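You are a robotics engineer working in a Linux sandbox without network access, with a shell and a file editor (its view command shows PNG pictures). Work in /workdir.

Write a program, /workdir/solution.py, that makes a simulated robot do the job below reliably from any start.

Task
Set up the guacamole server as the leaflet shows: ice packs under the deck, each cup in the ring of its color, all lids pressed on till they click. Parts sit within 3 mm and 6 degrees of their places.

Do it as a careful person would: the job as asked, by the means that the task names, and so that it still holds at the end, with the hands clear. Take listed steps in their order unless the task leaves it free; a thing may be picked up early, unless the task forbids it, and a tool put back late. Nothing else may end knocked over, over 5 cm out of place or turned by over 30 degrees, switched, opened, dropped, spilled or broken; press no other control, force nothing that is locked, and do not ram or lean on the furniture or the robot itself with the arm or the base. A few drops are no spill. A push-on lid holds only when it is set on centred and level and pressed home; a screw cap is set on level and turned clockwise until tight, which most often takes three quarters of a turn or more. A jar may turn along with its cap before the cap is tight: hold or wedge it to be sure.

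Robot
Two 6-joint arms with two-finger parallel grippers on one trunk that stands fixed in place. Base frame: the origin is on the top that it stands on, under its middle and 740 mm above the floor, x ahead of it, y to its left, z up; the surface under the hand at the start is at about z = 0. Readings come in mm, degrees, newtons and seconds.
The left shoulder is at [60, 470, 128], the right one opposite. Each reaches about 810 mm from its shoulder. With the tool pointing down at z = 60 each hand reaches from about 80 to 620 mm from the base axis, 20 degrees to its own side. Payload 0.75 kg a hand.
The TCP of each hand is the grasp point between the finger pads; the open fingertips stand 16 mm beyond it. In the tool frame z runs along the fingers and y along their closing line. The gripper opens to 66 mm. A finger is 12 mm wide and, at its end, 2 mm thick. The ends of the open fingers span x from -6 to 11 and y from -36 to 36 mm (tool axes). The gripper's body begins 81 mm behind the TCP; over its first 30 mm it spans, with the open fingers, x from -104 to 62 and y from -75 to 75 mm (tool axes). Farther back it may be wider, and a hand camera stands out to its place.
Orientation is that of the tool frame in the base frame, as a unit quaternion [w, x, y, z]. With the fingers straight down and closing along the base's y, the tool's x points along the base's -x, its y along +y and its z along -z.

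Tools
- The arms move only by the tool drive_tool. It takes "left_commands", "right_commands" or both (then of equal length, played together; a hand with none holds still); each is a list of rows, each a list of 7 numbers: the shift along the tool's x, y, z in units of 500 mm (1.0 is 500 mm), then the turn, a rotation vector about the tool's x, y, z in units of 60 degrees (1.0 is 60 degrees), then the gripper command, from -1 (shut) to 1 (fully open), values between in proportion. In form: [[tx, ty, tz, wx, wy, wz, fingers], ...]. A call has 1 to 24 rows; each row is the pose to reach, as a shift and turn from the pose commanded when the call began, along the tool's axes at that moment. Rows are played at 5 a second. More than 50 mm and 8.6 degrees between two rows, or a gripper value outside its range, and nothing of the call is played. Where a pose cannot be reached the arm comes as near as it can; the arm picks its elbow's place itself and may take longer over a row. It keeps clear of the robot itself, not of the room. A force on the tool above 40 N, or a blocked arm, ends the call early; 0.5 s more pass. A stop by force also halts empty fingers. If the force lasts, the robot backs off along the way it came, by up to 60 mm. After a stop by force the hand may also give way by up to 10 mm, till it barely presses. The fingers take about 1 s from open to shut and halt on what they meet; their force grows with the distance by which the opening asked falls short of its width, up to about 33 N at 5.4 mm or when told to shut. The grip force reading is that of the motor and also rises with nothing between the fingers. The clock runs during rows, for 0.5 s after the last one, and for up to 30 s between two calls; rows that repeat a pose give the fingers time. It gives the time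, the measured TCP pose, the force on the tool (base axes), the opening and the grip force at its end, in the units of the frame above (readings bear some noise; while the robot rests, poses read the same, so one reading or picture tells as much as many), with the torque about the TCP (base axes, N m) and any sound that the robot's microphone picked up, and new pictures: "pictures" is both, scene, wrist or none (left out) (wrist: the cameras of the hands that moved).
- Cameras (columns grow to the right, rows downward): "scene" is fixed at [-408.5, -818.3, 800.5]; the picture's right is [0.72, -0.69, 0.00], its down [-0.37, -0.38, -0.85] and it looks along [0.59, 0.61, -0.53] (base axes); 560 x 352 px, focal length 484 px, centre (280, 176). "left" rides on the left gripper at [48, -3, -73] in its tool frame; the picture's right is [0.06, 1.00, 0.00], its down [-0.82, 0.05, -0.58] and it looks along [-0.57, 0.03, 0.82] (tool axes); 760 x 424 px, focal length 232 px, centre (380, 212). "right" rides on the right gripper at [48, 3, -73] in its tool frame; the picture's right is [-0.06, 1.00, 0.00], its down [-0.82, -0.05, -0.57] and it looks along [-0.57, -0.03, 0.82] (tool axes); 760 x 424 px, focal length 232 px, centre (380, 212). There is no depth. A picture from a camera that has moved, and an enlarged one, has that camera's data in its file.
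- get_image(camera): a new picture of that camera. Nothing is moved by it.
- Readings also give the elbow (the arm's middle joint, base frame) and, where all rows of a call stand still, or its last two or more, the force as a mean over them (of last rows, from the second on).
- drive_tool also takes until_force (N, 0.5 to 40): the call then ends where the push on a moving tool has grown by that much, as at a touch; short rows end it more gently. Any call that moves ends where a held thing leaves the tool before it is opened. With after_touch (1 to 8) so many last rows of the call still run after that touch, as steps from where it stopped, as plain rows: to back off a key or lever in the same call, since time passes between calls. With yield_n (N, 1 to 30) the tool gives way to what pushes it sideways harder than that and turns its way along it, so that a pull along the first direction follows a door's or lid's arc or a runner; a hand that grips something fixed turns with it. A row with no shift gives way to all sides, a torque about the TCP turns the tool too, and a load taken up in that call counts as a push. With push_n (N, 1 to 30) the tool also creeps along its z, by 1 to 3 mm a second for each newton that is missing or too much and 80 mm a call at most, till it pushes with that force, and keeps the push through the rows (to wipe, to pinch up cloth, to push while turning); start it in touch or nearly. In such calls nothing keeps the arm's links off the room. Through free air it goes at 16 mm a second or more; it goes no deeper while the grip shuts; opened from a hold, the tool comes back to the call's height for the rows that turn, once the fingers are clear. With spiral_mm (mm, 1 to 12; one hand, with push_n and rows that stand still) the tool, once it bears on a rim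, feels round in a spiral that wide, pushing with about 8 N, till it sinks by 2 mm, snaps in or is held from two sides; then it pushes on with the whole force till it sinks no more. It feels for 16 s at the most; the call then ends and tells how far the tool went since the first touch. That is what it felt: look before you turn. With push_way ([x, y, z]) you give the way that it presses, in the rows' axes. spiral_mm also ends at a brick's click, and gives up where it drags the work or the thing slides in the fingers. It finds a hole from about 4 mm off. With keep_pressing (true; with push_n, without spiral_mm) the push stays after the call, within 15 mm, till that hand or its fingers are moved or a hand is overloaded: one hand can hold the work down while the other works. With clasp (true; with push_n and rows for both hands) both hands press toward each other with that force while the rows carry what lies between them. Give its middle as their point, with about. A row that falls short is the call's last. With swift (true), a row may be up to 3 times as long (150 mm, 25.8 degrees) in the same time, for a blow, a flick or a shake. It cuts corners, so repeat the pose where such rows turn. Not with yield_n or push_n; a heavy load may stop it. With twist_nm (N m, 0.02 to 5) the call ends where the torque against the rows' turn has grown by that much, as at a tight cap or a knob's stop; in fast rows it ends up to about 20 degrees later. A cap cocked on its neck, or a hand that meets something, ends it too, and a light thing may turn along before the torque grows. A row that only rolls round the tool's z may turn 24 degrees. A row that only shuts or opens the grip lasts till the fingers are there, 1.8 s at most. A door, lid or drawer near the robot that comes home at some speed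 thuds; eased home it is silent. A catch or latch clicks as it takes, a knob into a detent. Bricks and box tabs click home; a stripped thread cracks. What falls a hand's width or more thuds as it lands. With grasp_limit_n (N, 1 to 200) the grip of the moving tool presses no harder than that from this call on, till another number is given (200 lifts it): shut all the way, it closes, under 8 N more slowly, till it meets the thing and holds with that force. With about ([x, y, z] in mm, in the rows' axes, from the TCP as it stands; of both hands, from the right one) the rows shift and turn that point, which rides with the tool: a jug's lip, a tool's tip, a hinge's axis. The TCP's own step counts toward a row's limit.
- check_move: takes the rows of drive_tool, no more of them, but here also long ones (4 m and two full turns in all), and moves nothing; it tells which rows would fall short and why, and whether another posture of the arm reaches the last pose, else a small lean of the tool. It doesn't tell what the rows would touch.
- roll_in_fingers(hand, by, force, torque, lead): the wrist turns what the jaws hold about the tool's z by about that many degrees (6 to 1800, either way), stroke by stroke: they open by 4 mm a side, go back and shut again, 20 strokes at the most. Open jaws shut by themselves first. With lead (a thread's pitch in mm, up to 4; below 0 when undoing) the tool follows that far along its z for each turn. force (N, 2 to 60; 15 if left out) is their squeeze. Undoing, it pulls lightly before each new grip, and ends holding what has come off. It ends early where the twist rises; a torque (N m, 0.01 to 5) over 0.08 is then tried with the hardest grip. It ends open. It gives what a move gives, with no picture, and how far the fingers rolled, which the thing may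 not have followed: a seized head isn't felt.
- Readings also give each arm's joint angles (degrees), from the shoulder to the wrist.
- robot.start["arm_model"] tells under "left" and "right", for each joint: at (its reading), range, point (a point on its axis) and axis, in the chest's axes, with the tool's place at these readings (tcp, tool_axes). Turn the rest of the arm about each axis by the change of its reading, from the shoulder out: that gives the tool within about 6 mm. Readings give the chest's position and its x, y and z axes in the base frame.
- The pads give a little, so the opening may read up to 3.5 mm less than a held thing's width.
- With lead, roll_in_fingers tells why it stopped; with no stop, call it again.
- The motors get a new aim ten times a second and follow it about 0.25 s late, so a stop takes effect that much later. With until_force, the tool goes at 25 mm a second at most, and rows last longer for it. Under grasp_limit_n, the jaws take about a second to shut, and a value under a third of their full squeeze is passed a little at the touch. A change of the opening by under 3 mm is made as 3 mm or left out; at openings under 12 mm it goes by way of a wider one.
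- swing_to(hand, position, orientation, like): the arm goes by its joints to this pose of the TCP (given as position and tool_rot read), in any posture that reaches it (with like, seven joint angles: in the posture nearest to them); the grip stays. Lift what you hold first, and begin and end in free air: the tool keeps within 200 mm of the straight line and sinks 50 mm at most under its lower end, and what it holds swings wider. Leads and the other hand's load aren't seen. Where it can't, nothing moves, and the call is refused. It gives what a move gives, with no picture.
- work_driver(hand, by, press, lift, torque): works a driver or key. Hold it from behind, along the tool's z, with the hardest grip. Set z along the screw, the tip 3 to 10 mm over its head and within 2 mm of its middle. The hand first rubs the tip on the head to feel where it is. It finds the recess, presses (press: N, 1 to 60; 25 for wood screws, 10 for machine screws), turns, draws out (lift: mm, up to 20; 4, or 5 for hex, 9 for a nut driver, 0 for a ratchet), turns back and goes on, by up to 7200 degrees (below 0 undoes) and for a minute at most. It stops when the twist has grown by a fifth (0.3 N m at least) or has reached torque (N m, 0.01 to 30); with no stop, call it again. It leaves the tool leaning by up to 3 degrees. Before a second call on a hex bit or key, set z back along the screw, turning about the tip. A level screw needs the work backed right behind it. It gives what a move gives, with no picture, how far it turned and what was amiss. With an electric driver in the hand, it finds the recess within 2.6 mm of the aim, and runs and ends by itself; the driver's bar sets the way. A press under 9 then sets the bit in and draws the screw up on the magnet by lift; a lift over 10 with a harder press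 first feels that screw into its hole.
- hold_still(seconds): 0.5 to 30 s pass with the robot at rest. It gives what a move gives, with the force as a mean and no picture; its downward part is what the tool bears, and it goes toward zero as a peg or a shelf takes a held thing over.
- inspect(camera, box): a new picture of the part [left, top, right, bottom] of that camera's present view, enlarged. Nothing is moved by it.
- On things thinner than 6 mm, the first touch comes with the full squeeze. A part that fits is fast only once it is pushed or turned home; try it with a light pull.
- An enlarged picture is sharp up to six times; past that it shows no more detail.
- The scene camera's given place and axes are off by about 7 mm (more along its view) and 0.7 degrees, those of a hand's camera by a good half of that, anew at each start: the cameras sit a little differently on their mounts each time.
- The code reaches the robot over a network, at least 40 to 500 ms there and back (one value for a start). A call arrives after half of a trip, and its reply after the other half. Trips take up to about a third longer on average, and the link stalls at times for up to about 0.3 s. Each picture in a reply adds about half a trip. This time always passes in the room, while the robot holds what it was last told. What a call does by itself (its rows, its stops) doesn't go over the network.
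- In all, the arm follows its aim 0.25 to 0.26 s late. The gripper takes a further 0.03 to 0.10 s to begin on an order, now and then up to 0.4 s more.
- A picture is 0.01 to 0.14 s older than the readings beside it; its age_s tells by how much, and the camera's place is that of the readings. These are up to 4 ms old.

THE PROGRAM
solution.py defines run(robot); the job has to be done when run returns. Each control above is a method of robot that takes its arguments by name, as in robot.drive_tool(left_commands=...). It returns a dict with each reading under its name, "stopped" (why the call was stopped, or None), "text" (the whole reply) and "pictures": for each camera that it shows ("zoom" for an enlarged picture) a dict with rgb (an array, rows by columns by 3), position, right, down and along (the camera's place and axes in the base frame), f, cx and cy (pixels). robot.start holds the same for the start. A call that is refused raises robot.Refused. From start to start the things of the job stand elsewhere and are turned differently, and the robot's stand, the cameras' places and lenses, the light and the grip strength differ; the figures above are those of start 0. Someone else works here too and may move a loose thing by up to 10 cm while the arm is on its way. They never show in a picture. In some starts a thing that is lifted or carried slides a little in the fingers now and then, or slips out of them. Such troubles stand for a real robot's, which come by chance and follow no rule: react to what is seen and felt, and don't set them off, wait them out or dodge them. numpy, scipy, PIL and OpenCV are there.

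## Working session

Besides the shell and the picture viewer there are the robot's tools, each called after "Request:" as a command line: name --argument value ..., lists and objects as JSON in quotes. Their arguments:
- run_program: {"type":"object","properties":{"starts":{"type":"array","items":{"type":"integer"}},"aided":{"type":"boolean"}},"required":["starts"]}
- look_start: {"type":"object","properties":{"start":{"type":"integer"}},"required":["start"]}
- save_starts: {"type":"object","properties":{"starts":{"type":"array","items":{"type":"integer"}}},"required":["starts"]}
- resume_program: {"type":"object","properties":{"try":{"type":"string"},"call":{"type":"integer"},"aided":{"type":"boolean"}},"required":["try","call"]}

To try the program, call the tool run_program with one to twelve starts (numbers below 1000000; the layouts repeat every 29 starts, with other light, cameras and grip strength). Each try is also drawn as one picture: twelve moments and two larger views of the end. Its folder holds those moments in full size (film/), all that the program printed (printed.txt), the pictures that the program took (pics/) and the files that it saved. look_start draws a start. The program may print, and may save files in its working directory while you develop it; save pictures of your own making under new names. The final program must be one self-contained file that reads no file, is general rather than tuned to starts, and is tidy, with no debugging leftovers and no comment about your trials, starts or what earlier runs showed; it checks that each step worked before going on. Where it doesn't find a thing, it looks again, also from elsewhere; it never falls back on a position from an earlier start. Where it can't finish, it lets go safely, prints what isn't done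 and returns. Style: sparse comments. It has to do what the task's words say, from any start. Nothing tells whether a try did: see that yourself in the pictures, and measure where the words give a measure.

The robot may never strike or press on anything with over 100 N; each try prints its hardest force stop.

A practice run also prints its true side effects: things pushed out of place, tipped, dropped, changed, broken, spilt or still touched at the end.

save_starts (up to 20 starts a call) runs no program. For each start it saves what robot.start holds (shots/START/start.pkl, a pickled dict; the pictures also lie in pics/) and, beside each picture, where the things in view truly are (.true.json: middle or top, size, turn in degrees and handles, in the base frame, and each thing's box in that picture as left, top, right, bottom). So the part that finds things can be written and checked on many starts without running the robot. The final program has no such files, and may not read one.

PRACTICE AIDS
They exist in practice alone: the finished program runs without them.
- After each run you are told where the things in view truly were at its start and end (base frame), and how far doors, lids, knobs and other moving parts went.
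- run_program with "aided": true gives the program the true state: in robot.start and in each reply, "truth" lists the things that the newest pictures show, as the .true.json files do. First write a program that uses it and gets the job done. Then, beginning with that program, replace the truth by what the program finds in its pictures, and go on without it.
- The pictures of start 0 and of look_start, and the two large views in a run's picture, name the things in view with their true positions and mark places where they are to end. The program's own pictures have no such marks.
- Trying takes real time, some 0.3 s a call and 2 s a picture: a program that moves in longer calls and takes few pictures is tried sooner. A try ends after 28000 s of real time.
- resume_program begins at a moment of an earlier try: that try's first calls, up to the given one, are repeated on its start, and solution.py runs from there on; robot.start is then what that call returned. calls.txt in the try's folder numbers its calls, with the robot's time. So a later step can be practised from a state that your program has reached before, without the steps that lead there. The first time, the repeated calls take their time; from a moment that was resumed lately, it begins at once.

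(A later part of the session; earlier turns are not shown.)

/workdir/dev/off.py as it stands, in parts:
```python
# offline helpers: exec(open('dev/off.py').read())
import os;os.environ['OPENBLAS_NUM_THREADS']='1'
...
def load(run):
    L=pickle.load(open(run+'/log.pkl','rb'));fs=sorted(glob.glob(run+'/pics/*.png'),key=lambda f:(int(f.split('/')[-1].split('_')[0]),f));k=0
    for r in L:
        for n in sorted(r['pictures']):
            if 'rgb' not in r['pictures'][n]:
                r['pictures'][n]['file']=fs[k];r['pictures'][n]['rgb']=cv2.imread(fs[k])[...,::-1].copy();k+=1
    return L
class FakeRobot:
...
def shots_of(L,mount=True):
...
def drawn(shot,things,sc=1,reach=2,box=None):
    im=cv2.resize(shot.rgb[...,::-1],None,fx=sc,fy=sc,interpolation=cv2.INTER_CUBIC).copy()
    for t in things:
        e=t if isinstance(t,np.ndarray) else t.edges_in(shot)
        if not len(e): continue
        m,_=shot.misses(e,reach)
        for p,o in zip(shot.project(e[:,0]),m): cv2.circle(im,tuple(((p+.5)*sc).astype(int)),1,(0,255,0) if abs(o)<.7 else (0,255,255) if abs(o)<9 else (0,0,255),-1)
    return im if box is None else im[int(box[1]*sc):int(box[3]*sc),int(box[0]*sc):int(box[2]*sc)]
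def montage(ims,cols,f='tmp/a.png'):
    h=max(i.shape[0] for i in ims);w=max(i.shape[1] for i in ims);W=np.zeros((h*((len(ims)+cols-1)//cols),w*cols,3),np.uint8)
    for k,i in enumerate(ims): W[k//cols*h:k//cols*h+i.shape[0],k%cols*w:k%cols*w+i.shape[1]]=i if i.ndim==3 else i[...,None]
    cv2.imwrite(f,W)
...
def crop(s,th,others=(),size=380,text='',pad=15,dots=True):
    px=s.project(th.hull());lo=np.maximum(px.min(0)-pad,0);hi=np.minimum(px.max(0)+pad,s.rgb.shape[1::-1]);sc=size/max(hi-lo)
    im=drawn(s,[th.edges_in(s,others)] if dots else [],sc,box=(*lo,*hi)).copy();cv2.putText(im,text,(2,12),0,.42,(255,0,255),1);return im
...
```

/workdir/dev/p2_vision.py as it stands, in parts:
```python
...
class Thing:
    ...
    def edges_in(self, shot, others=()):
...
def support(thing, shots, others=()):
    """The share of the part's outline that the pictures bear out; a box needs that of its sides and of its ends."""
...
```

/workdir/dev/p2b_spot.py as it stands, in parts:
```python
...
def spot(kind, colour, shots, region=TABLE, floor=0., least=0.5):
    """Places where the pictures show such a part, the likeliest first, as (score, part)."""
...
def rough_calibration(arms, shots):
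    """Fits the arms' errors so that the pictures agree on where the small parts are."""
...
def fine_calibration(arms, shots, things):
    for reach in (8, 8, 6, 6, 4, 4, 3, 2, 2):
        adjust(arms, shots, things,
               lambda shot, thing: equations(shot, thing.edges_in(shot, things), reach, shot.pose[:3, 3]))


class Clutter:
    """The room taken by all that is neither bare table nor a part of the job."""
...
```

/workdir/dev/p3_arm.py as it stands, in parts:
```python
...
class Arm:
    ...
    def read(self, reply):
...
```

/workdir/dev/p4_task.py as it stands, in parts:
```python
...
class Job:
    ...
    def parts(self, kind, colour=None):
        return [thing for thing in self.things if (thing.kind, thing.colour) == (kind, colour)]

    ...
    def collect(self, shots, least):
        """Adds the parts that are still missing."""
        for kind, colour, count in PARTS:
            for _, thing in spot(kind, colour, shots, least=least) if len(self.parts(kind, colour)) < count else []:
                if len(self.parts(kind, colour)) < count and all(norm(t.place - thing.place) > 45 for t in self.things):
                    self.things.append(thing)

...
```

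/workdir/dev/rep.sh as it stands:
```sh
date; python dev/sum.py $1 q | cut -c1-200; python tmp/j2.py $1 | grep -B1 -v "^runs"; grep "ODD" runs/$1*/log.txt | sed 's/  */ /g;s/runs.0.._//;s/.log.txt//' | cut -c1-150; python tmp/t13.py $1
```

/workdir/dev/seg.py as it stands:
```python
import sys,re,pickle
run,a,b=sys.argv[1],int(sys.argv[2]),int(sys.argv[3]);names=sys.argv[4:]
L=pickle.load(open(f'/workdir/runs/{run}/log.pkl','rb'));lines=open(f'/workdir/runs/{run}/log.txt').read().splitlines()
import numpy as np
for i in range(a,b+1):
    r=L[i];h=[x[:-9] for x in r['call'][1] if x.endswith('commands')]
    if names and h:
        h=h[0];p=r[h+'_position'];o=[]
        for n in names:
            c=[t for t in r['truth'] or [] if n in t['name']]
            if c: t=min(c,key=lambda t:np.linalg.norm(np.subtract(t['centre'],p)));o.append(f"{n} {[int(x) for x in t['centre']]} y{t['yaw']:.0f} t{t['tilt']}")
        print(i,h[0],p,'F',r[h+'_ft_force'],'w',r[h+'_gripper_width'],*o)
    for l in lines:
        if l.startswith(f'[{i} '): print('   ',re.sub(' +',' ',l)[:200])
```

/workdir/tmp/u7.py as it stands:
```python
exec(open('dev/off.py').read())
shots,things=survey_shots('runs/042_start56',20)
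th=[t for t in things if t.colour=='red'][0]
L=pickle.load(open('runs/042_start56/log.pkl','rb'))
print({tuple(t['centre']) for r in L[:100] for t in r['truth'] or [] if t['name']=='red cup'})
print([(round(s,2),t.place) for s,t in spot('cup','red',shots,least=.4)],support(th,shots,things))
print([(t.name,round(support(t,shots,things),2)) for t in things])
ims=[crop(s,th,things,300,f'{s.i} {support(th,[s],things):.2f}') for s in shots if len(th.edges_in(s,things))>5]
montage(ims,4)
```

```bash
cd /workdir && bash dev/rep.sh 043; cat dev/sum.py; cat tmp/j2.py; cat tmp/t13.py
```

```text
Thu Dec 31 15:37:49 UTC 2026
== 043_start25 The server is set up. | packs [(0, 2, 0, 0), (0, 0, 0, 0)] snaps 5 downs [2, 1, 5, 5] relays 0 maxF 25 [429 768s] cpu 43.61
== 043_start55 The server is set up. | packs [(-1, -1, 0, 0), (2, -2, 0, 0)] snaps 5 downs [2, 1, 5, 5] relays 1 maxF 25 [477 845s] cpu 45.83
  MOVED 188 386 red cup 187 [472.0, -165.0, 23.0] -> [467.0, -107.0, 23.0] 0
  MOVED 189 387 red cup 188 [467.0, -107.0, 23.0] -> [465.0, -87.0, 23.0] 0
== 043_start56 The server is set up. | packs [(0, 2, 0, 0), (-1, 1, 0, 0)] snaps 5 downs [2, 1, 5, 5] relays 0 maxF 25 [476 926s] cpu 55.11
== 043_start60 The server is set up. | packs [(-1, 0, 0, 0), (-1, 1, 0, 0)] snaps 5 downs [2, 1, 5, 5] relays 1 maxF 24 [457 772s] cpu 47.38
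== 043_start61 The server is set up. | packs [(-1, -1, 0, 0), (-1, -1, 0, 0)] snaps 5 downs [2, 1, 5, 5] relays 1 maxF 26 [465 805s] cpu 50.12
  MOVED 126 266 cup deck 125 [193.0, 263.0, 18.0] -> [280.0, 264.0, 18.0] 0
== 043_start62 The server is set up. | packs [(-1, -1, 0, 0), (0, -2, 0, 0)] snaps 5 downs [2, 1, 6, 5] relays 0 maxF 22 [468 893s] cpu 44.33
  MOVED 133 300 purple cup 132 [164.0, -175.0, 23.0] -> [135.0, -184.0, 23.0] 0
  MOVED 134 301 purple cup 133 [135.0, -184.0, 23.0] -> [95.0, -197.0, 23.0] 0
start55:[57 139s] plan pack [481.59 73.16] direct 92.02 best 39.6 ODD left 10.0 [ 90. 150.]
start55:[114 249s] ODD search base tub 0
start55:[132 291s] rub [-0.75 0.37 -4.72] [ 10.6 -16.5 3.8] ODD
start56:[48 102s] ODD missing ['red cup']
start56:[138 325s] route left 33.5 [130.62 21.33 69.03] [243.07 155.39 105. ] ODD
start56:[148 345s] route left 33.66 [168.8 18.87 149.19] [149.8 20.07 105. ] ODD
start56:[152 353s] SITS pack 0.98 1.39 0.36 ODD
start61:[78 184s] route right 27.19 [105.73 -68.24 82.1 ] [ 202.86 -269.12 170.05] ODD
start62:[76 188s] rub [ 0.57 -1.15 -2.84] [ 4. -10.9 -0.9] ODD
start62:[255 522s] rub [-1.24 -1.3 -3.95] [ 6.4 16.9 3.4] ODD
start62:[263 533s] ODD search base deck 1
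043_start25 z1.9 off0.5 t0 n13 F12/17 | z2.1 off0.8 t0 n7 F10/1 | z1.9 off0.4 t0 n7 F11/2 | z1.4 off0.9 t0 n7 F14/0 | z1.5 off0.5 t0 n13 F20/6
043_start55 z2.1 off1.4 t0 n7 F10/5 | z2.7 off1.6 t0 n16 F15/16 | z2.1 off1.2 t1 n10 F15/7 | z1.8 off0.5 t0 n13 F20/3 | z2.4 off0.9 t0 n16 F24/10
043_start56 z2.2 off0.9 t0 n10 F14/13 | z2.4 off0.3 t0 n7 F14/4 | z1.9 off0.5 t0 n16 F25/6 | z2.1 off0.9 t0 n10 F18/4 | z2.2 off0.7 t0 n13 F20/6
043_start60 z1.9 off0.9 t0 n13 F16/8 | z3.5 off1.3 t0 n13 F18/8 | z2.6 off1.2 t1 n13 F16/8 | z2.2 off1.9 t1 n13 F16/6 | z2.3 off1.5 t0 n13 F17/11
043_start61 z2.5 off1.0 t0 n13 F14/11 | z4.0 off2.0 t1 n13 F15/5 | z3.0 off1.4 t0 n10 F12/7 | z1.8 off0.8 t0 n10 F16/5 | z2.5 off0.4 t0 n10 F14/2
043_start62 z2.0 off0.7 t0 n7 F14/6 | z6.2 off1.4 t0 n10 F14/9 | z3.5 off1.6 t1 n16 F18/16 | z2.2 off1.4 t0 n7 F14/11 | z1.8 off0.6 t0 n10 F17/4
import sys,re,glob,pickle,numpy as np
RINGS = {'purple': (72, 46), 'red': (-72, 46), 'green': (0, 46), 'white': (72, -33), 'yellow': (-72, -33)}
def rel(a,b):
    y=np.radians(b['yaw']);d=np.subtract(a['centre'],b['centre']);return np.array([d[0]*np.cos(y)+d[1]*np.sin(y),-d[0]*np.sin(y)+d[1]*np.cos(y),d[2]])
def nums(s): return np.array([float(x) for x in re.findall(r'-?\d+\.?\d*',s)])
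for run in sorted(glob.glob(f'/workdir/runs/{sys.argv[1]}*'),key=lambda r:(r[:17],int(r.split('start')[1]))):
    lines=open(run+'/log.txt').read().splitlines();L=pickle.load(open(run+'/log.pkl','rb'))
    packs={}
    for r in L:
        tr=r['truth'] or [];tub=[t for t in tr if t['name']=='ice tub']
        for t in tr:
            if tub and t['name']=='ice pack':
                d=rel(t,tub[0])
                if abs(d[0])<100 and abs(d[1])<50: packs[d[0]>0]=(round(abs(d[0])-55),round(d[1]),round(d[2]+9),t['tilt'])
    downs=[l.split()[3] if 'cup' not in l else 'cup' for l in lines if ' down ' in l]
    print('==',run[14:],open(run+'/printed.txt').read().strip()[:150],'| packs',list(packs.values()),'snaps',sum('snap' in l for l in lines),'downs',[downs.count(k) for k in('pack','deck','cup','lid')],'relays',sum('] plan' in l and not l.endswith('False') for l in lines),'maxF',round(max(np.linalg.norm(r[h+'_ft_force']) for r in L for h in('left','right') if h+'_ft_force' in r)),lines[-1])
    known=[]
    for i,r in enumerate(L):
        tr=r['truth'] or []
        for t in tr:
            c=[k for k in known if k['name']==t['name']];d=lambda a,b:np.linalg.norm(np.subtract(a['centre'],b['centre']))
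            k=min(c,key=lambda k:d(k,t),default=None)
            if k is not None and d(k,t)>8:
                c=[k for k in c if all(d(k,u)>8 for u in tr if u['name']==t['name'])] if len(c)>={'cup lid':5,'ice pack':2,'tall glass':3,'pit collar':3}.get(t['name'],1) else []
                k=max(c,key=lambda k:(k['i'],-d(k,t)),default=None)
                held=any(x[h+'_grasp_force']>8 for x in L[max(i-1,0):i+1] for h in('left','right') if h+'_grasp_force' in x)
                if k is not None and (not held or min(np.linalg.norm(np.subtract(r[h+'_position'],t['centre'])) for h in('left','right'))>70) and ('cup' in t['name'] or 'ice' in t['name']): print('  MOVED',i,round(r['time_s']),t['name'],k['i'],k['centre'],'->',t['centre'],t['tilt'])
            if k is None: known.append(dict(t,i=i))
            else: k.update(t,i=i)
    if len(sys.argv)>2 and sys.argv[2]=='q': continue
    for l in lines:
        show=re.search('TROUBLE|SLIDE|locate2|stopped|Error|File|refused|ODD',l) or 'TEXT' in l and 'snap' not in l
        m=re.search(r'err \[([^\]]*)\]',l)
        if m and abs(nums(m[1])).max()>(3 if 'survey' in l else 2.6) and 'sits lid' not in l: show=True
        if show: print(re.sub(' +',' ',l)[:170])
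import pickle,numpy as np,glob,sys
for run in sorted(sum([glob.glob(f'runs/{a}*') for a in sys.argv[1:]],[])):
    L=pickle.load(open(run+'/log.pkl','rb'));last={}
    print(run)
    for i,r in enumerate(L):
        tr=r['truth'] or [];out=[]
        if 'left_position' not in r: continue
        for t in tr:
            if t['name'].endswith(' cup') or t['name'] in('cup deck','ice tub'):
                n=t['name'];o=last.get(n);last[n]=t
                far=min(np.linalg.norm(np.subtract(r[h+'_position'],t['centre'])[:2]) for h in('left','right'))>35
                if o and n.endswith(' cup') and o['centre'][2]==51 and far and abs((t['yaw']-o['yaw']+180)%360-180)>2.5: out.append((n,o['yaw'],t['yaw']))
                if o and n=='ice tub' and np.linalg.norm(np.subtract(o['centre'],t['centre']))>1.9: out.append((n,list(np.subtract(t['centre'],o['centre']))))
        if out:
            h=[x[:-9] for x in r['call'][1] if x.endswith('commands')];h=h[0] if h else 'left'
            print('  ',i,str(out).replace('np.float64',''),h,r[h+'_position'][2],r[h+'_ft_force'],r[h+'_gripper_width'])
import pickle,glob,sys,re,numpy as np
for run in sorted(glob.glob(f'runs/{sys.argv[1]}*')):
    L=pickle.load(open(run+'/log.pkl','rb'));lines=open(run+'/log.txt').read().splitlines();o=[];cur=None
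    for l in lines:
        m=re.match(r'\[(\d+) \d+s\]\s+press (\d+) \[([^\]]*)\] \[([^\]]*)\]',l)
        if m:
            i=int(m[1]);w=np.array(m[3].split(),float);F=np.array(m[4].split(),float)
            if m[2]=='7': cur=dict(z0=-w[2],tilt=0,lat=0,off=0);o.append(cur)
            cur['tilt']=max([cur['tilt']]+[t['tilt'] for t in L[i]['truth'] or [] if 'cup' in t['name']]);cur['F']=F[2];cur['lat']=max(cur['lat'],np.hypot(*F[:2]));cur['off']=max(cur['off'],np.hypot(*w[:2]));cur['n']=int(m[2])-3
    print(run[5:],' | '.join(f"z{c['z0']:.1f} off{c['off']:.1f} t{c['tilt']} n{c['n']} F{c['F']:.0f}/{c['lat']:.0f}" for c in o))
```

```bash
cd /workdir && rm -f tmp/a.png && sed -i 's/042_start56/043_start56/g; s/,20)$/,21)/' tmp/u7.py && cat >> tmp/u7.py <<'E'
montage([drawn(shots[-1],[th.edges_in(shots[-1],things)],1.3)],1)
E
sed -i '/^montage(ims,4)/d' tmp/u7.py; python tmp/u7.py; grep -n "press 7" runs/043_start62/log.txt | sed -n 2p; grep -E "^\[11[0-4] " runs/043_start55/log.txt | cut -c1-150
```

```text
{(335.0, -442.0, 23.0)}
[(0.96, array([ 335., -440.]))] 0.8301886792452831
[('tub', 0.52), ('deck', 0.91), ('pack', 0.85), ('pack', 1.0), ('lid', 0.96), ('lid', 0.88), ('lid', 0.76), ('lid', 0.72), ('lid', 0.92), ('purple cup', 0.91), ('green cup', 0.78), ('white cup', 0.8), ('yellow cup', 0.63), ('red cup', 0.83)]
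330:[347 691s]   press 7 [ 0.2  -1.38 -6.21 -0.79 -0.02  0.03] [0.8 0.3 4.6]
[110 241s] gripped pack 51.5 [-0.49  0.04 -1.   -0.1   0.07 -0.26]
[111 243s]    TRUE in hand pack [ 0.9 -0.5 14.1] tilt 1 [512.0, 313.0, 39.0] w 51.5
[112 244s]   in hand pack 1.0 [-0.9  0.1  0.4 -0.   0.  -0.1] err [ 0.4  1.2 -0.3] tilt 1 0.7
[112 244s]   route left 2.62 [322.53   4.72  67.55] [420.15 159.43 105.  ] 
[114 249s]   in hand pack 0.58 [ 0.8  0.  -0.1  0.1 -0.3 -0. ] err [-0.1  0.3 -0.5] tilt 3 2.8
[114 249s]   locate tub 0.25 [-2.6  0.7 -0.1  0.1 -0.  -0.1] err [-2.7  0.7  0.4] tilt 0 0.1
[114 249s] ODD search base tub 0
[114 249s]   route left 2.62 [300. 470. 258.] [311.27 237.36 162.78] 
```

View /workdir/tmp/a.png

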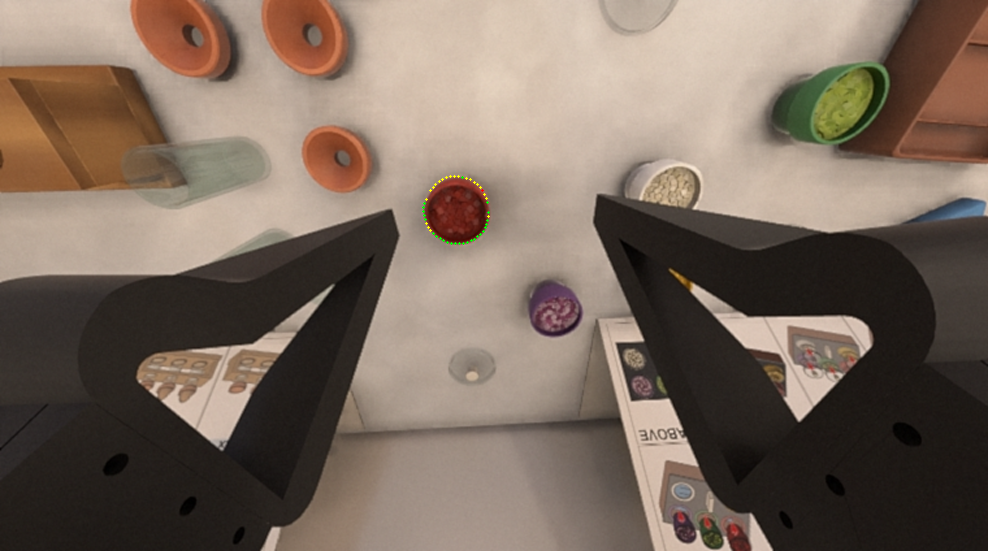

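```bash
cd /workdir && cat > tmp/u9.py <<'E'
exec(open('dev/off.py').read())
L=load('runs/043_start56')[:49]
arms,shots=shots_of(L)
job=Job(FakeRobot(L));job.arms=arms
rough_calibration(arms,shots);print([a.errors for a in arms])
print([(round(s,2),t.place) for s,t in spot('cup','red',shots,least=.4)])
job.collect(shots,.57);print([(t.name,t.place) for t in job.things])
fine_calibration(arms,shots,job.things);print([a.errors for a in arms])
print([(t.name,t.place,round(support(t,shots[2:],job.things),2)) for t in job.things])
th=job.parts('cup','red')[0]
montage([crop(s,th,job.things,400,f'{s.i} {support(th,[s],job.things):.2f}') for s in shots if len(th.edges_in(s,job.things))>0],3)
print([e for e,m in pickle.load(open('runs/043_start56/cal.pkl','rb'))[0]])
E
rm -f tmp/a.png; python tmp/u9.py | cut -c1-900;  python dev/seg.py 043_start62 337 351 lid | cut -c1-170
```

```text
sightings 88 [('pack', 9), ('lid', 9), ('green cup', 7), ('white cup', 7), ('yellow cup', 7), ('red ring', 7), ('pack', 5), ('lid', 5), ('lid', 5), ('purple cup', 5), ('yellow ring', 5), ('lid', 3), ('purple ring', 3), ('green ring', 3), ('lid', 2), ('red cup', 2)]
[array([-0.03,  0.22, -0.2 ,  0.52,  1.05,  0.78, -1.76,  1.23,  0.36,  0.17, -0.19, -0.02, -0.01]), array([-0.56, -0.64,  0.  ,  3.01,  0.95, -4.22,  1.75, -1.29,  0.05,  0.19,  0.01, -0.08, -0.09])]
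[(0.92, array([ 332.5, -435. ]))]
[('tub', array([184.,  20.])), ('deck', array([116., 256.])), ('pack', array([392.,  60.])), ('pack', array([352., 288.])), ('lid', array([ -20., -260.])), ('lid', array([ 170. , -292.5])), ('lid', array([397.5, -77.5])), ('lid', array([ 557.5, -435. ])), ('lid', array([  97.5, -122.5])), ('purple cup', array([ 447.5, -340. ])), ('red cup', array([ 332.5, -435. ])), ('green cup', array([ 252.5, -127.5])), ('white cup', array([ 325., -250.])), ('yellow cup', array([ 422.5, -227.5]))]
[array([-0.01,  0.16, -0.3 ,  0.56,  0.93,  0.67, -1.97,  2.89,  0.21,  0.18, -0.25,  0.05,  0.04]), array([-0.67,  0.37, -0.23,  2.86,  0.75, -4.15,  2.06, -2.94,  3.13,  0.53, -0.09,  0.02, -0.05])]
[('tub', array([186.07,  19.12]), 0.5), ('deck', array([117.5, 256.2]), 0.9), ('pack', array([396.12,  60.7 ]), 0.8), ('pack', array([352.49, 291.36]), 0.97), ('lid', array([ -18.46, -261.89]), 0.91), ('lid', array([ 171.83, -292.71]), 0.83), ('lid', array([400.27, -79.01]), 0.73), ('lid', array([ 559.84, -438.4 ]), 0.74), ('lid', array([  99.66, -122.87]), 0.85), ('purple cup', array([ 450.12, -342.23]), 0.85), ('red cup', array([ 334.47, -442.28]), 0.36), ('green cup', array([ 255.3 , -127.14]), 0.76), ('white cup', array([ 324.16, -251.96]), 0.69), ('yellow cup', array([ 424.86, -229.15]), 0.53)]
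[array([-0.02,  0.25, -0.35,  0.54,  0.95,  0.68, -2.09,  2.66,  0.1 ,  0.13, -0.31,  0.02,  0.06]), array([-0.71, -0.15,  0.09,  2.86,  0.57, -4.15,  2.14, -2.69,  4.12,  0.2 ,  0.25,  0.06, -0.11])]
337 r [274.3, 98.3, 106.7] F [-6.2, -14.3, -1.3] w 14.4 lid [273, 100, 95] y-56 t1
    [337 677s] miss 18 [-0.39 0.9 1.23 0.36 0.2 0.23] [ -6.2 -14.3 -1.3]
338 r [274.6, 98.7, 101.1] F [-6.1, -14.7, -2.3] w 14.4 lid [273, 100, 89] y-56 t1
    [338 678s] miss 12 [-0.59 0.65 0.86 0.24 0.29 0.14] [ -6.1 -14.7 -2.3]
339 r [274.7, 100.3, 90.9] F [-6.0, -15.9, -1.2] w 14.4 lid [273, 102, 79] y-56 t0
340 r [274.8, 100.3, 90.8] F [-2.8, -8.3, 2.2] w 14.4 lid [273, 102, 79] y-56 t0
    [340 681s] down lid [ 0.4 0.7 0.8 0. -0.2 0.2] F [-2.8 -8.3 2.2]
    [340 681s] rub [-0.49 -0.7 -0.81] [-2.8 -8.3 2.2] 
341 r [275.0, 100.8, 91.4] F [-2.1, -6.7, -3.3] w 14.4 lid [274, 102, 80] y-55 t0
342 r [275.5, 101.0, 92.9] F [2.4, 7.7, 0.0] w 24.4 lid [274, 102, 79] y-56 t0
343 r [274.8, 99.8, 112.6] F [6.7, 15.4, -0.2] w 24.4 lid [274, 102, 79] y-56 t0
344 r [274.7, 99.5, 112.9] F [7.6, 19.4, 1.4] w 0.0 lid [274, 102, 79] y-56 t0
345 r [275.1, 100.4, 111.5] F [7.3, 19.5, 1.0] w 0.0 lid [274, 102, 79] y-56 t0
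    [345 688s] miss 15 [-0.49 1.71 3.28 0.81 0.05 -0.02] [ 7.3 19.5 1. ]
346 r [275.4, 103.3, 110.6] F [-2.8, -7.3, 1.1] w 0.0 lid [274, 102, 79] y-56 t0
    [346 689s] miss 9 [-0.81 -1.27 -1.91 -0.31 0.22 0.04] [-2.8 -7.3 1.1]
347 r [274.5, 103.4, 105.9] F [0.8, 0.3, 4.6] w 0.0 lid [274, 102, 79] y-56 t0
    [347 691s] press 7 [ 0.2 -1.38 -6.21 -0.79 -0.02 0.03] [0.8 0.3 4.6]
348 r [274.2, 101.9, 101.9] F [-1.3, -5.0, 8.1] w 0.0 lid [274, 101, 79] y-56 t0
    [348 692s] press 10 [ 0.6 0.2 -2.1 0.01 -0.27 -0. ] [-1.3 -5. 8.1]
349 r [273.9, 101.5, 100.7] F [3.9, 8.4, 14.3] w 0.0 lid [273, 101, 78] y-56 t0
    [349 694s] TEXT heard: snap
    [349 694s] press 13 [ 0.94 0.62 -0.88 0.24 -0.37 -0.01] [ 3.9 8.4 14.3]
350 r [273.9, 101.9, 100.8] F [-3.1, -8.8, 5.2] w 0.0 lid [273, 101, 78] y-56 t0
351 r [272.8, 101.4, 116.4] F [7.6, 19.1, 0.6] w 0.0 lid [274, 103, 78] y-56 t0
    [351 697s] route right 3.25 [ 300. -470. 258.] [ 284.85 -183.98 192.38] 
```

View /workdir/tmp/a.png

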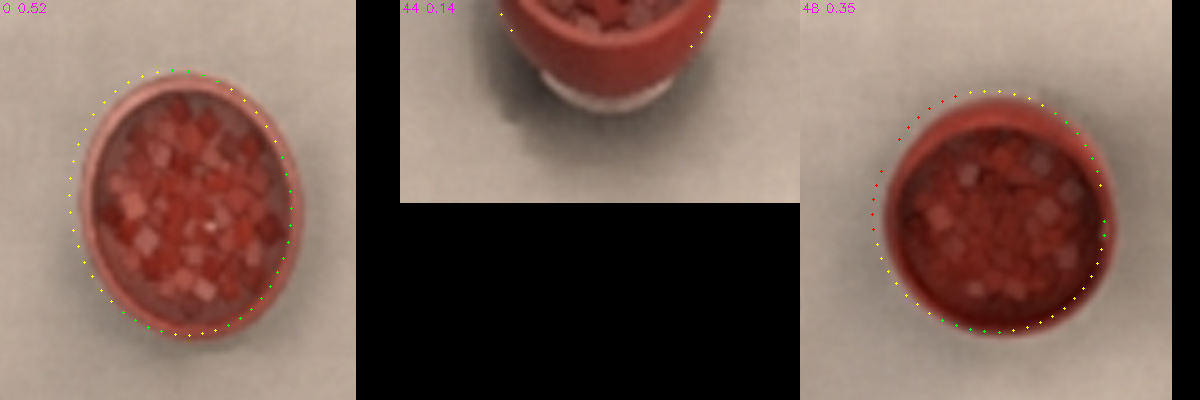

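Request:
run_program --starts '[63,64,65,66,67,68,69,70,71,73,74,75]' --aided true

```text
start 63: the simulator could not run this start; take another

start 64: the simulator could not run this start; take another

start 65: the simulator could not run this start; take another

start 66: the simulator could not run this start; take another

start 67: the program ran to its end; ended at 1047 s after 494 calls; force stops 0; side effects: none; picture: runs/044_start67/film.png
truly, at the start (base frame, mm): ice tub middle [310.0, 103.0, 25.0], turned -88.0 degrees; ice pack middle [476.0, 454.0, 10.0], turned 83.0 degrees; ice pack middle [120.0, 178.0, 10.0], turned -130.0 degrees; cup deck middle [302.0, 449.0, 18.0], turned 90.0 degrees; green cup middle [345.0, -150.0, 23.0], turned -160.0 degrees; red cup middle [291.0, -264.0, 23.0], turned 145.0 degrees; purple cup middle [169.0, -70.0, 23.0], turned 97.0 degrees; yellow cup middle [339.0, -66.0, 23.0], turned -92.0 degrees; white cup middle [447.0, -214.0, 23.0], turned -74.0 degrees; cup lid middle [145.0, 53.0, 11.0], turned 139.0 degrees; cup lid middle [105.0, -177.0, 11.0], turned 172.0 degrees; cup lid middle [109.0, -286.0, 11.0], turned -41.0 degrees; cup lid middle [545.0, -302.0, 11.0], turned -54.0 degrees; cup lid middle [449.0, -27.0, 11.0], turned -93.0 degrees; guacamole server leaflet middle [638.0, 88.0, 133.0], turned -91.0 degrees; tall glass middle [427.0, -398.0, 45.0], turned -90.0 degrees
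truly, at the end (base frame, mm): ice tub middle [309.0, 103.0, 25.0], turned -88.0 degrees; cup deck middle [308.0, 104.0, 61.0], turned -89.0 degrees; green cup middle [354.0, 106.0, 51.0], turned 50.0 degrees; red cup middle [352.0, 178.0, 51.0], turned -154.0 degrees; purple cup middle [356.0, 33.0, 51.0], turned 129.0 degrees; yellow cup middle [274.0, 175.0, 51.0], turned -89.0 degrees; white cup middle [278.0, 31.0, 51.0], turned -57.0 degrees; cup lid middle [274.0, 175.0, 78.0], turned 139.0 degrees; cup lid middle [354.0, 106.0, 78.0], turned -155.0 degrees; cup lid middle [278.0, 31.0, 78.0], turned -40.0 degrees; cup lid middle [356.0, 33.0, 78.0], turned -20.0 degrees; cup lid middle [352.0, 178.0, 78.0], turned -75.0 degrees; tall glass middle [342.0, -480.0, 45.0], turned -90.0 degrees; pit collar middle [254.0, -480.0, 12.0], turned -90.0 degrees; tall glass middle [427.0, -480.0, 45.0], turned -90.0 degrees; pit collar middle [342.0, -393.0, 12.0], turned -90.0 degrees
The server is set up.

start 68: the simulator could not run this start; take another

start 69: the program ran to its end; ended at 1049 s after 490 calls; force stops 0; side effects: none; picture: runs/044_start69/film.png
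truly, at the start (base frame, mm): ice tub middle [306.0, 94.0, 25.0], turned -96.0 degrees; ice pack middle [426.0, 361.0, 10.0], turned 3.0 degrees; ice pack middle [479.0, 208.0, 10.0], turned -1.0 degrees; cup deck middle [255.0, 388.0, 18.0], turned -115.0 degrees; green cup middle [331.0, -102.0, 23.0], turned -82.0 degrees; red cup middle [335.0, -274.0, 23.0], turned -89.0 degrees; purple cup middle [559.0, -240.0, 23.0], turned 143.0 degrees; yellow cup middle [444.0, -143.0, 23.0], turned 145.0 degrees; white cup middle [302.0, -187.0, 23.0], turned -79.0 degrees; cup lid middle [133.0, 78.0, 11.0], turned 7.0 degrees; cup lid middle [465.0, 68.0, 11.0], turned -66.0 degrees; guacamole server leaflet middle [633.0, 80.0, 133.0], turned -90.0 degrees; pit collar middle [342.0, -393.0, 12.0], turned -90.0 degrees; tall glass middle [427.0, -398.0, 45.0], turned -90.0 degrees; pit collar middle [254.0, -393.0, 12.0], turned -90.0 degrees; tall glass middle [342.0, -480.0, 45.0], turned -90.0 degrees
truly, at the end (base frame, mm): ice tub middle [306.0, 94.0, 25.0], turned -96.0 degrees; cup deck middle [306.0, 94.0, 61.0], turned -96.0 degrees; green cup middle [351.0, 89.0, 51.0], turned -87.0 degrees; red cup middle [359.0, 162.0, 51.0], turned -34.0 degrees; purple cup middle [344.0, 17.0, 51.0], turned 153.0 degrees; yellow cup middle [280.0, 169.0, 51.0], turned -174.0 degrees; white cup middle [267.0, 26.0, 51.0], turned -83.0 degrees; cup lid middle [280.0, 169.0, 78.0], turned 61.0 degrees; cup lid middle [351.0, 89.0, 78.0], turned -88.0 degrees; cup lid middle [267.0, 26.0, 78.0], turned -109.0 degrees; cup lid middle [344.0, 17.0, 78.0], turned -156.0 degrees; cup lid middle [359.0, 162.0, 78.0], turned -73.0 degrees; tall glass middle [342.0, -480.0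, 45.0], turned -90.0 degrees; pit collar middle [254.0, -480.0, 12.0], turned -90.0 degrees; tall glass middle [427.0, -480.0, 45.0], turned -90.0 degrees; pit collar middle [254.0, -393.0, 12.0], turned -90.0 degrees
Trying again: the fingers met something above the pack
The server is set up.

start 70: the program ran to its end; ended at 984 s after 488 calls; force stops 0; side effects: none; picture: runs/044_start70/film.png
truly, at the start (base frame, mm): ice tub middle [321.0, 260.0, 25.0], turned -91.0 degrees; ice pack middle [597.0, 599.0, 10.0], turned -164.0 degrees; ice pack middle [470.0, 427.0, 10.0], turned -159.0 degrees; cup deck middle [259.0, 540.0, 18.0], turned -71.0 degrees; green cup middle [281.0, 88.0, 23.0], turned 2.0 degrees; red cup middle [119.0, 156.0, 23.0], turned 137.0 degrees; purple cup middle [396.0, -106.0, 23.0], turned -97.0 degrees; yellow cup middle [458.0, 154.0, 23.0], turned 15.0 degrees; white cup middle [150.0, -73.0, 23.0], turned 6.0 degrees; cup lid middle [154.0, 344.0, 11.0], turned 121.0 degrees; cup lid middle [279.0, -34.0, 11.0], turned 140.0 degrees; cup lid middle [392.0, -4.0, 11.0], turned 143.0 degrees; cup lid middle [562.0, -22.0, 11.0], turned 162.0 degrees; cup lid middle [459.0, 296.0, 11.0], turned -87.0 degrees; sprouting rack middle [317.0, -470.0, 41.0], turned -90.0 degrees; tall glass middle [427.0, -280.0, 45.0], turned -90.0 degrees
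truly, at the end (base frame, mm): ice tub middle [321.0, 260.0, 25.0], turned -91.0 degrees; cup deck middle [321.0, 261.0, 61.0], turned -91.0 degrees; green cup middle [368.0, 261.0, 51.0], turned 0.0 degrees; red cup middle [368.0, 333.0, 51.0], turned -180.0 degrees; purple cup middle [366.0, 189.0, 51.0], turned -69.0 degrees; yellow cup middle [289.0, 334.0, 51.0], turned 12.0 degrees; white cup middle [287.0, 190.0, 51.0], turned 34.0 degrees; cup lid middle [289.0, 334.0, 78.0], turned 150.0 degrees; cup lid middle [287.0, 190.0, 78.0], turned 152.0 degrees; cup lid middle [368.0, 261.0, 78.0], turned 158.0 degrees; cup lid middle [366.0, 189.0, 78.0], turned -140.0 degrees; cup lid middle [368.0, 333.0, 78.0], turned -73.0 degrees; sprouting rack middle [317.0, -470.0, 41.0], turned -90.0 degrees; tall glass middle [342.0, -280.0, 45.0], turned -90.0 degrees; pit collar middle [254.0, -280.0, 12.0], turned -90.0 degrees; tall glass middle [427.0, -280.0, 45.0], turned -90.0 degrees
Trying again: the left hand was stopped: stopped in row 6 (left hand): the held thing left the tool; the commanded pose is now the measured one
The server is set up.

start 71: the program ran to its end; ended at 792 s after 440 calls; force stops 0; side effects: none; picture: runs/044_start71/film.png
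truly, at the start (base frame, mm): ice tub middle [307.0, -20.0, 25.0], turned -90.0 degrees; ice pack middle [421.0, 331.0, 10.0], turned 96.0 degrees; ice pack middle [458.0, 88.0, 10.0], turned 6.0 degrees; cup deck middle [198.0, 251.0, 18.0], turned 20.0 degrees; green cup middle [323.0, -199.0, 23.0], turned -92.0 degrees; red cup middle [117.0, 18.0, 23.0], turned 54.0 degrees; purple cup middle [461.0, -188.0, 23.0], turned 78.0 degrees; yellow cup middle [541.0, -291.0, 23.0], turned -103.0 degrees; white cup middle [450.0, -331.0, 23.0], turned -66.0 degrees; cup lid middle [210.0, -207.0, 11.0], turned 51.0 degrees; cup lid middle [350.0, -290.0, 11.0], turned -79.0 degrees; cup lid middle [97.0, -277.0, 11.0], turned -2.0 degrees; cup lid middle [627.0, -344.0, 11.0], turned 5.0 degrees; cup lid middle [457.0, -78.0, 11.0], turned -106.0 degrees; guacamole server leaflet middle [633.0, -20.0, 133.0], turned -90.0 degrees; pit collar middle [254.0, -493.0, 12.0], turned -90.0 degrees
truly, at the end (base frame, mm): ice tub middle [307.0, -20.0, 25.0], turned -90.0 degrees; ice pack middle [306.0, 36.0, 16.0], turned 90.0 degrees; ice pack middle [306.0, -74.0, 16.0], turned 90.0 degrees; cup deck middle [307.0, -20.0, 61.0], turned -90.0 degrees; green cup middle [353.0, -21.0, 51.0], turned -75.0 degrees; red cup middle [352.0, 53.0, 51.0], turned 54.0 degrees; purple cup middle [353.0, -93.0, 51.0], turned 77.0 degrees; yellow cup middle [274.0, 51.0, 51.0], turned -130.0 degrees; white cup middle [273.0, -93.0, 51.0], turned -21.0 degrees; cup lid middle [274.0, 51.0, 78.0], turned 65.0 degrees; cup lid middle [353.0, -21.0, 78.0], turned -49.0 degrees; cup lid middle [353.0, -93.0, 78.0], turned -36.0 degrees; cup lid middle [273.0, -93.0, 78.0], turned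 140.0 degrees; cup lid middle [352.0, 53.0, 78.0], turned -120.0 degrees; tall glass middle [342.0, -580.0, 45.0], turned -90.0 degrees; pit collar middle [254.0, -493.0, 12.0], turned -90.0 degrees
The server is set up.

start 73: the program ran to its end; ended at 807 s after 448 calls; force stops 0; side effects: none; picture: runs/044_start73/film.png
truly, at the start (base frame, mm): ice tub middle [235.0, -111.0, 25.0], turned 1.0 degrees; ice pack middle [450.0, 265.0, 10.0], turned -13.0 degrees; ice pack middle [431.0, 88.0, 10.0], turned -113.0 degrees; cup deck middle [251.0, 318.0, 18.0], turned 24.0 degrees; green cup middle [29.0, -182.0, 23.0], turned 4.0 degrees; red cup middle [339.0, -407.0, 23.0], turned 172.0 degrees; purple cup middle [553.0, -317.0, 23.0], turned 113.0 degrees; yellow cup middle [649.0, -350.0, 23.0], turned 15.0 degrees; white cup middle [417.0, -294.0, 23.0], turned -80.0 degrees; cup lid middle [451.0, -113.0, 11.0], turned 114.0 degrees; cup lid middle [305.0, -246.0, 11.0], turned -86.0 degrees; cup lid middle [204.0, -346.0, 11.0], turned 18.0 degrees; cup lid middle [447.0, -416.0, 11.0], turned -101.0 degrees; cup lid middle [203.0, 96.0, 11.0], turned -59.0 degrees; guacamole server leaflet middle [635.0, -11.0, 133.0], turned -91.0 degrees; pit collar middle [254.0, -493.0, 12.0], turned -90.0 degrees
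truly, at the end (base frame, mm): ice tub middle [235.0, -111.0, 25.0], turned 1.0 degrees; ice pack middle [289.0, -111.0, 16.0], turned 1.0 degrees; ice pack middle [180.0, -112.0, 16.0], turned 180.0 degrees; cup deck middle [235.0, -112.0, 61.0], turned 1.0 degrees; green cup middle [234.0, -67.0, 51.0], turned -55.0 degrees; red cup middle [162.0, -68.0, 51.0], turned 172.0 degrees; purple cup middle [307.0, -64.0, 51.0], turned 159.0 degrees; yellow cup middle [163.0, -146.0, 51.0], turned 47.0 degrees; white cup middle [307.0, -144.0, 51.0], turned -63.0 degrees; cup lid middle [307.0, -64.0, 78.0], turned 131.0 degrees; cup lid middle [162.0, -68.0, 78.0], turned -69.0 degrees; cup lid middle [307.0, -144.0, 78.0], turned 19.0 degrees; cup lid middle [163.0, -146.0, 78.0], turned -70.0 degrees; cup lid middle [234.0, -67.0, 78.0], turned -58.0 degrees; tall glass middle [342.0, -580.0, 45.0], turned -90.0 degrees; pit collar middle [342.0, -493.0, 12.0], turned -90.0 degrees
The server is set up.

start 74: the program ran to its end; ended at 888 s after 436 calls; force stops 0; side effects: none; picture: runs/044_start74/film.png
truly, at the start (base frame, mm): ice tub middle [257.0, -31.0, 25.0], turned -164.0 degrees; ice pack middle [412.0, 244.0, 10.0], turned 25.0 degrees; ice pack middle [451.0, 85.0, 10.0], turned 168.0 degrees; cup deck middle [210.0, 273.0, 18.0], turned -76.0 degrees; green cup middle [353.0, -198.0, 23.0], turned -72.0 degrees; red cup middle [133.0, -207.0, 23.0], turned 131.0 degrees; purple cup middle [493.0, -228.0, 23.0], turned -88.0 degrees; yellow cup middle [396.0, -395.0, 23.0], turned 75.0 degrees; white cup middle [352.0, -289.0, 23.0], turned 74.0 degrees; cup lid middle [230.0, -198.0, 11.0], turned -100.0 degrees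; cup lid middle [255.0, -291.0, 11.0], turned -88.0 degrees; cup lid middle [265.0, -406.0, 11.0], turned -3.0 degrees; cup lid middle [600.0, -332.0, 11.0], turned -28.0 degrees; cup lid middle [460.0, -82.0, 11.0], turned -51.0 degrees; guacamole server leaflet middle [638.0, -31.0, 133.0], turned -90.0 degrees; tall glass middle [427.0, -498.0, 45.0], turned -90.0 degrees
truly, at the end (base frame, mm): ice tub middle [257.0, -31.0, 25.0], turned -164.0 degrees; ice pack middle [311.0, -16.0, 16.0], turned 17.0 degrees; ice pack middle [203.0, -47.0, 16.0], turned -164.0 degrees; cup deck middle [257.0, -31.0, 61.0], turned -164.0 degrees; green cup middle [270.0, -76.0, 51.0], turned -71.0 degrees; red cup middle [339.0, -54.0, 51.0], turned 131.0 degrees; purple cup middle [200.0, -96.0, 51.0], turned -71.0 degrees; yellow cup middle [316.0, 20.0, 51.0], turned 92.0 degrees; white cup middle [178.0, -20.0, 51.0], turned 106.0 degrees; cup lid middle [178.0, -20.0, 78.0], turned -84.0 degrees; cup lid middle [339.0, -54.0, 78.0], turned -73.0 degrees; cup lid middle [270.0, -76.0, 78.0], turned -32.0 degrees; cup lid middle [200.0, -96.0, 78.0], turned 121.0 degrees; cup lid middle [316.0, 20.0, 78.0], turned -36.0 degrees; pit collar middle [342.0, -493.0, 12.0], turned -90.0 degrees; tall glass middle [342.0, -580.0, 45.0], turned -90.0 degrees
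The server is set up.

start 75: the program ran to its end; ended at 950 s after 432 calls; force stops 0; side effects: none; picture: runs/044_start75/film.png
truly, at the start (base frame, mm): ice tub middle [215.0, -14.0, 25.0], turned -144.0 degrees; ice pack middle [397.0, 311.0, 10.0], turned -12.0 degrees; ice pack middle [453.0, 39.0, 10.0], turned -166.0 degrees; cup deck middle [174.0, 247.0, 18.0], turned -165.0 degrees; green cup middle [428.0, -299.0, 23.0], turned 164.0 degrees; red cup middle [60.0, -253.0, 23.0], turned -61.0 degrees; purple cup middle [199.0, -386.0, 23.0], turned -81.0 degrees; yellow cup middle [466.0, -197.0, 23.0], turned -79.0 degrees; white cup middle [338.0, -240.0, 23.0], turned 9.0 degrees; cup lid middle [252.0, -198.0, 11.0], turned -90.0 degrees; cup lid middle [217.0, -290.0, 11.0], turned -75.0 degrees; cup lid middle [310.0, -334.0, 11.0], turned -167.0 degrees; cup lid middle [475.0, -386.0, 11.0], turned -89.0 degrees; cup lid middle [468.0, -106.0, 11.0], turned 11.0 degrees; tall glass middle [427.0, -498.0, 45.0], turned -90.0 degrees; pit collar middle [342.0, -493.0, 12.0], turned -90.0 degrees
truly, at the end (base frame, mm): ice tub middle [215.0, -14.0, 25.0], turned -144.0 degrees; ice pack middle [261.0, 18.0, 16.0], turned 37.0 degrees; ice pack middle [172.0, -47.0, 16.0], turned 36.0 degrees; cup deck middle [215.0, -14.0, 61.0], turned -144.0 degrees; green cup middle [242.0, -52.0, 51.0], turned -160.0 degrees; red cup middle [300.0, -9.0, 51.0], turned -84.0 degrees; purple cup middle [185.0, -94.0, 51.0], turned -30.0 degrees; yellow cup middle [254.0, 56.0, 51.0], turned -25.0 degrees; white cup middle [137.0, -30.0, 51.0], turned 46.0 degrees; cup lid middle [254.0, 56.0, 78.0], turned -83.0 degrees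; cup lid middle [137.0, -30.0, 78.0], turned -37.0 degrees; cup lid middle [242.0, -52.0, 78.0], turned -131.0 degrees; cup lid middle [185.0, -94.0, 78.0], turned -52.0 degrees; cup lid middle [300.0, -9.0, 78.0], turned 32.0 degrees; tall glass middle [342.0, -580.0, 45.0], turned -90.0 degrees; pit collar middle [342.0, -493.0, 12.0], turned -90.0 degrees
The server is set up.
```

```bash
cd /workdir && sed -i 's/; python tmp\/t13.py \$1//' dev/rep.sh && bash dev/rep.sh 044
```

```text
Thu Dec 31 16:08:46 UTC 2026
start65:[76 193s] rub [-0.74 1.15 -3.21] [0.2 0.1 5.7] ODD
start67:[105 257s] SITS pack 0.95 1.88 0.23 ODD
start67:[125 299s] rub [-1.5 0.09 -3.2 ] [-0.6 3.6 8.6] ODD
start67:[133 311s] ODD search base tub 1
start70:[72 186s] ODD search base tub 0
start70:[91 232s] rub [-1.07 0.24 -3.01] [ 1.5 -1.4 13.7] ODD
start73:[77 172s] rub [-0.57 1.63 -2.98] [ 3.5 -20.9 3. ] ODD
start73:[109 229s] rub [ 0.27 -0.14 -3.01] [ 8.2 -20.6 1.7] ODDTraceback (most recent call last):
  File "/workdir/dev/sum.py", line 7, in <module>
    lines=open(run+'/log.txt').read().splitlines();L=pickle.load(open(run+'/log.pkl','rb'))
                                                                 ~~~~^^^^^^^^^^^^^^^^^^^^^
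FileNotFoundError: [Errno 2] No such file or directory: '/workdir/runs/044_start63/log.pkl'
Traceback (most recent call last):
  File "/workdir/tmp/j2.py", line 3, in <module>
    L=pickle.load(open(run+'/log.pkl','rb'));last={}
                  ~~~~^^^^^^^^^^^^^^^^^^^^^
FileNotFoundError: [Errno 2] No such file or directory: 'runs/044_start63/log.pkl'
```

```bash
cd /workdir; for s in 63 64 65 66 68; do echo == $s; ls -la --time-style=full-iso runs/044_start$s | tail -n +4 | cut -c24-; tail -n 2 runs/044_start$s/log.txt | cut -c1-160; tail -n 2 runs/044_start$s/printed.txt 2>/dev/null; done; free -m; cat /sys/fs/cgroup/memory.max /sys/fs/cgroup/memory.events 2>/dev/null; df -h /workdir /tmp | cat; du -sh runs
```

```text
== 63
nt  4096 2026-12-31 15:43:32.570769127 +0000 .link
nt  2036 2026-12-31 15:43:30.270769043 +0000 log.txt
nt  4096 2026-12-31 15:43:32.560840527 +0000 pics
nt     0 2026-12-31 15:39:18.370913078 +0000 printed.txt
nt 74782 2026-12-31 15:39:18.046963548 +0000 solution.py
[53 133s]   route left 2.62 [308.08 -20.88 130.  ] [304.04 224.56 194.  ] 
[55 138s]   route left 2.62 [308.08 -20.88 170.  ] [308.08 -20.88 150.  ] 
== 64
nt  4096 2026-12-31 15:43:31.350769082 +0000 .link
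nt  2007 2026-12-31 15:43:29.090769000 +0000 log.txt
nt  4096 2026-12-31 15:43:31.350096750 +0000 pics
nt     0 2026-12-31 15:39:17.000269580 +0000 printed.txt
nt 74782 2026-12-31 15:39:16.682699089 +0000 solution.py
[53 130s]   route left 2.62 [313.9 -16.4 130. ] [306.95 226.8  194.  ] 
[55 134s]   route left 2.62 [313.9 -16.4 170. ] [313.9 -16.4 150. ] 
== 65
nt   4096 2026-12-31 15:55:12.643892009 +0000 .link
nt 119806 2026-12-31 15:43:06.878216008 +0000 cal.pkl
nt   4576 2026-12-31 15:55:12.486794708 +0000 log.txt
nt   4096 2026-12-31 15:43:27.560068376 +0000 pics
nt      0 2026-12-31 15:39:02.480550316 +0000 printed.txt
nt  74782 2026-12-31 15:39:02.173385214 +0000 solution.py
[78 195s]      rub [-0.48  0.76 -3.19] [-4.1 16.9  3.1] 
[79 196s]      rub [-0.57  0.61 -2.99] [  6.1 -21.1   0.7] 
== 66
nt   4096 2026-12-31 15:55:14.602357143 +0000 .link
nt 119806 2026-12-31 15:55:14.566980015 +0000 cal.pkl
nt   2947 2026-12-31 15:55:14.582794785 +0000 log.txt
nt   4096 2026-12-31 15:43:32.501599481 +0000 pics
nt      0 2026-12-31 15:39:17.937009724 +0000 printed.txt
nt  74782 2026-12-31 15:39:17.631969192 +0000 solution.py
[57 168s] plan pack [434.02 385.42] direct 6.42 best 6.42  left 10.0 False
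[57 168s]   route left 2.62 [429.99 401.4   82.1 ] [376.63 292.18 126.05] 
== 68
nt   4096 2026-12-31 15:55:12.702183276 +0000 .link
nt 119806 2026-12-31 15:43:06.408707036 +0000 cal.pkl
nt   4437 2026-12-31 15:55:12.654794714 +0000 log.txt
nt   4096 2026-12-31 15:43:26.762937343 +0000 pics
nt      0 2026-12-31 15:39:02.125744477 +0000 printed.txt
nt  74782 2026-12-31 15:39:01.797943256 +0000 solution.py
[78 210s] 
[78 210s]   route left 2.62 [217.19   1.76 136.12] [219.11   1.64 105.  ] 
               total        used        free      shared  buff/cache   available
Mem:            3984         279        3773          13         112        3705
Swap:              0           0           0
Filesystem      Size  Used Avail Use% Mounted on
/dev/vda        252G  4.8G   77G   6% /
/dev/vda        252G  4.8G   77G   6% /
3.0G	runs
```

```bash
cd /workdir && dmesg 2>/dev/null | grep -i "out of memory" | tail -5 | cut -c1-200; grep -n "colours\|\.image\|balanced" dev/p*.py | cut -c1-170; cat > tmp/u10.py <<'E'
exec(open('dev/off.py').read())
import resource
def mem(t): print(t,resource.getrusage(resource.RUSAGE_SELF).ru_maxrss//1024,'MB',round(time.process_time(),1),'s')
mem('import')
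run='runs/044_start71'
L=pickle.load(open(run+'/log.pkl','rb'))[:58];fs=iter(sorted(glob.glob(run+'/pics/*.png'),key=lambda f:(int(f.split('/')[-1].split('_')[0]),f)))
for r in L:
    for n in sorted(r['pictures']): r['pictures'][n]['rgb']=cv2.imread(next(fs))[...,::-1].copy()
mem('load')
arms,shots=shots_of(L);mem('shots')
job=Job(FakeRobot(L));job.arms=arms
def log(*a):pass
rough_calibration(arms,shots);mem('rough')
job.collect(shots,.57);mem('collect')
fine_calibration(arms,shots,job.things);mem('fine')
Clutter(shots,job.things);mem('clutter')
print([a.errors for a in arms],[round(support(t,shots,job.things),2) for t in job.things])
E
python tmp/u10.py
```

```text
dev/p2_vision.py:30:        self.image = blur(np.asarray(picture['rgb']), 0.7)
dev/p2_vision.py:32:        shades = self.image[self.free > 0][::5]
dev/p2_vision.py:38:    def balanced(self):
dev/p2_vision.py:40:        shades = np.float32(self.image / self.white)
dev/p2_vision.py:41:        return np.where(self.image > 249, shades.max(2, keepdims=True), shades)
dev/p2_vision.py:44:    def colours(self):
dev/p2_vision.py:45:        hue, saturation, value = cv2.split(cv2.cvtColor(self.balanced, cv2.COLOR_RGB2HSV))
dev/p2_vision.py:51:        masks['edge'] = np.hypot(*np.gradient(np.log(blur(self.image.mean(2), 1.2) + 10))) > 0.013
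dev/p2_vision.py:61:        fingers = np.zeros(self.image.shape[:2], np.uint8)
dev/p2_vision.py:89:        shades = sum(sample(self.image, lines + k * aside, cv2.INTER_CUBIC) for k in (-1, 0, 1)) / 3
dev/p2_vision.py:305:                hit &= sample(np.uint8(shot.colours[BODY_COLOURS[thing.kind]]), (pixels - 5 * normals)[None])[0] == 0
dev/p2_vision.py:335:    dark = blur(np.clip((85 - shot.image.max(2)) / 30, 0, 1), 3)
dev/p2b_spot.py:42:        total = total + weight * sample(shot.colours[colour].astype(np.float32), pixels)
dev/p2b_spot.py:151:            tint = norm(blur(np.log(shot.balanced + 0.05), 2.5) @ (np.eye(3) - 1 / 3), axis=2)
dev/p2b_spot.py:152:            bare, usable = np.uint8(shot.colours['plain'] & (tint < 0.03)), cv2.erode(shot.free, np.ones((7, 7)))
import 79 MB 0.3 s
load 114 MB 0.6 s
shots 224 MB 0.9 s
rough 369 MB 17.1 s
collect 504 MB 24.7 s
fine 504 MB 26.9 s
clutter 504 MB 27.7 s
[array([ 0.07,  0.34, -0.25,  0.93, -0.26,  0.15, -2.5 ,  1.72,  1.09,  0.08, -0.22,  0.18, -0.08]), array([-0.92,  0.51, -0.43,  4.17, -0.68,  1.26,  2.52, -1.72,  1.85,  0.05, -0.33, -0.06, -0.03])] [0.88, 0.92, 0.98, 1.0, 0.89, 0.94, 0.89, 0.9, 0.92, 0.93, 0.62, 0.86, 0.89, 0.74]
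```

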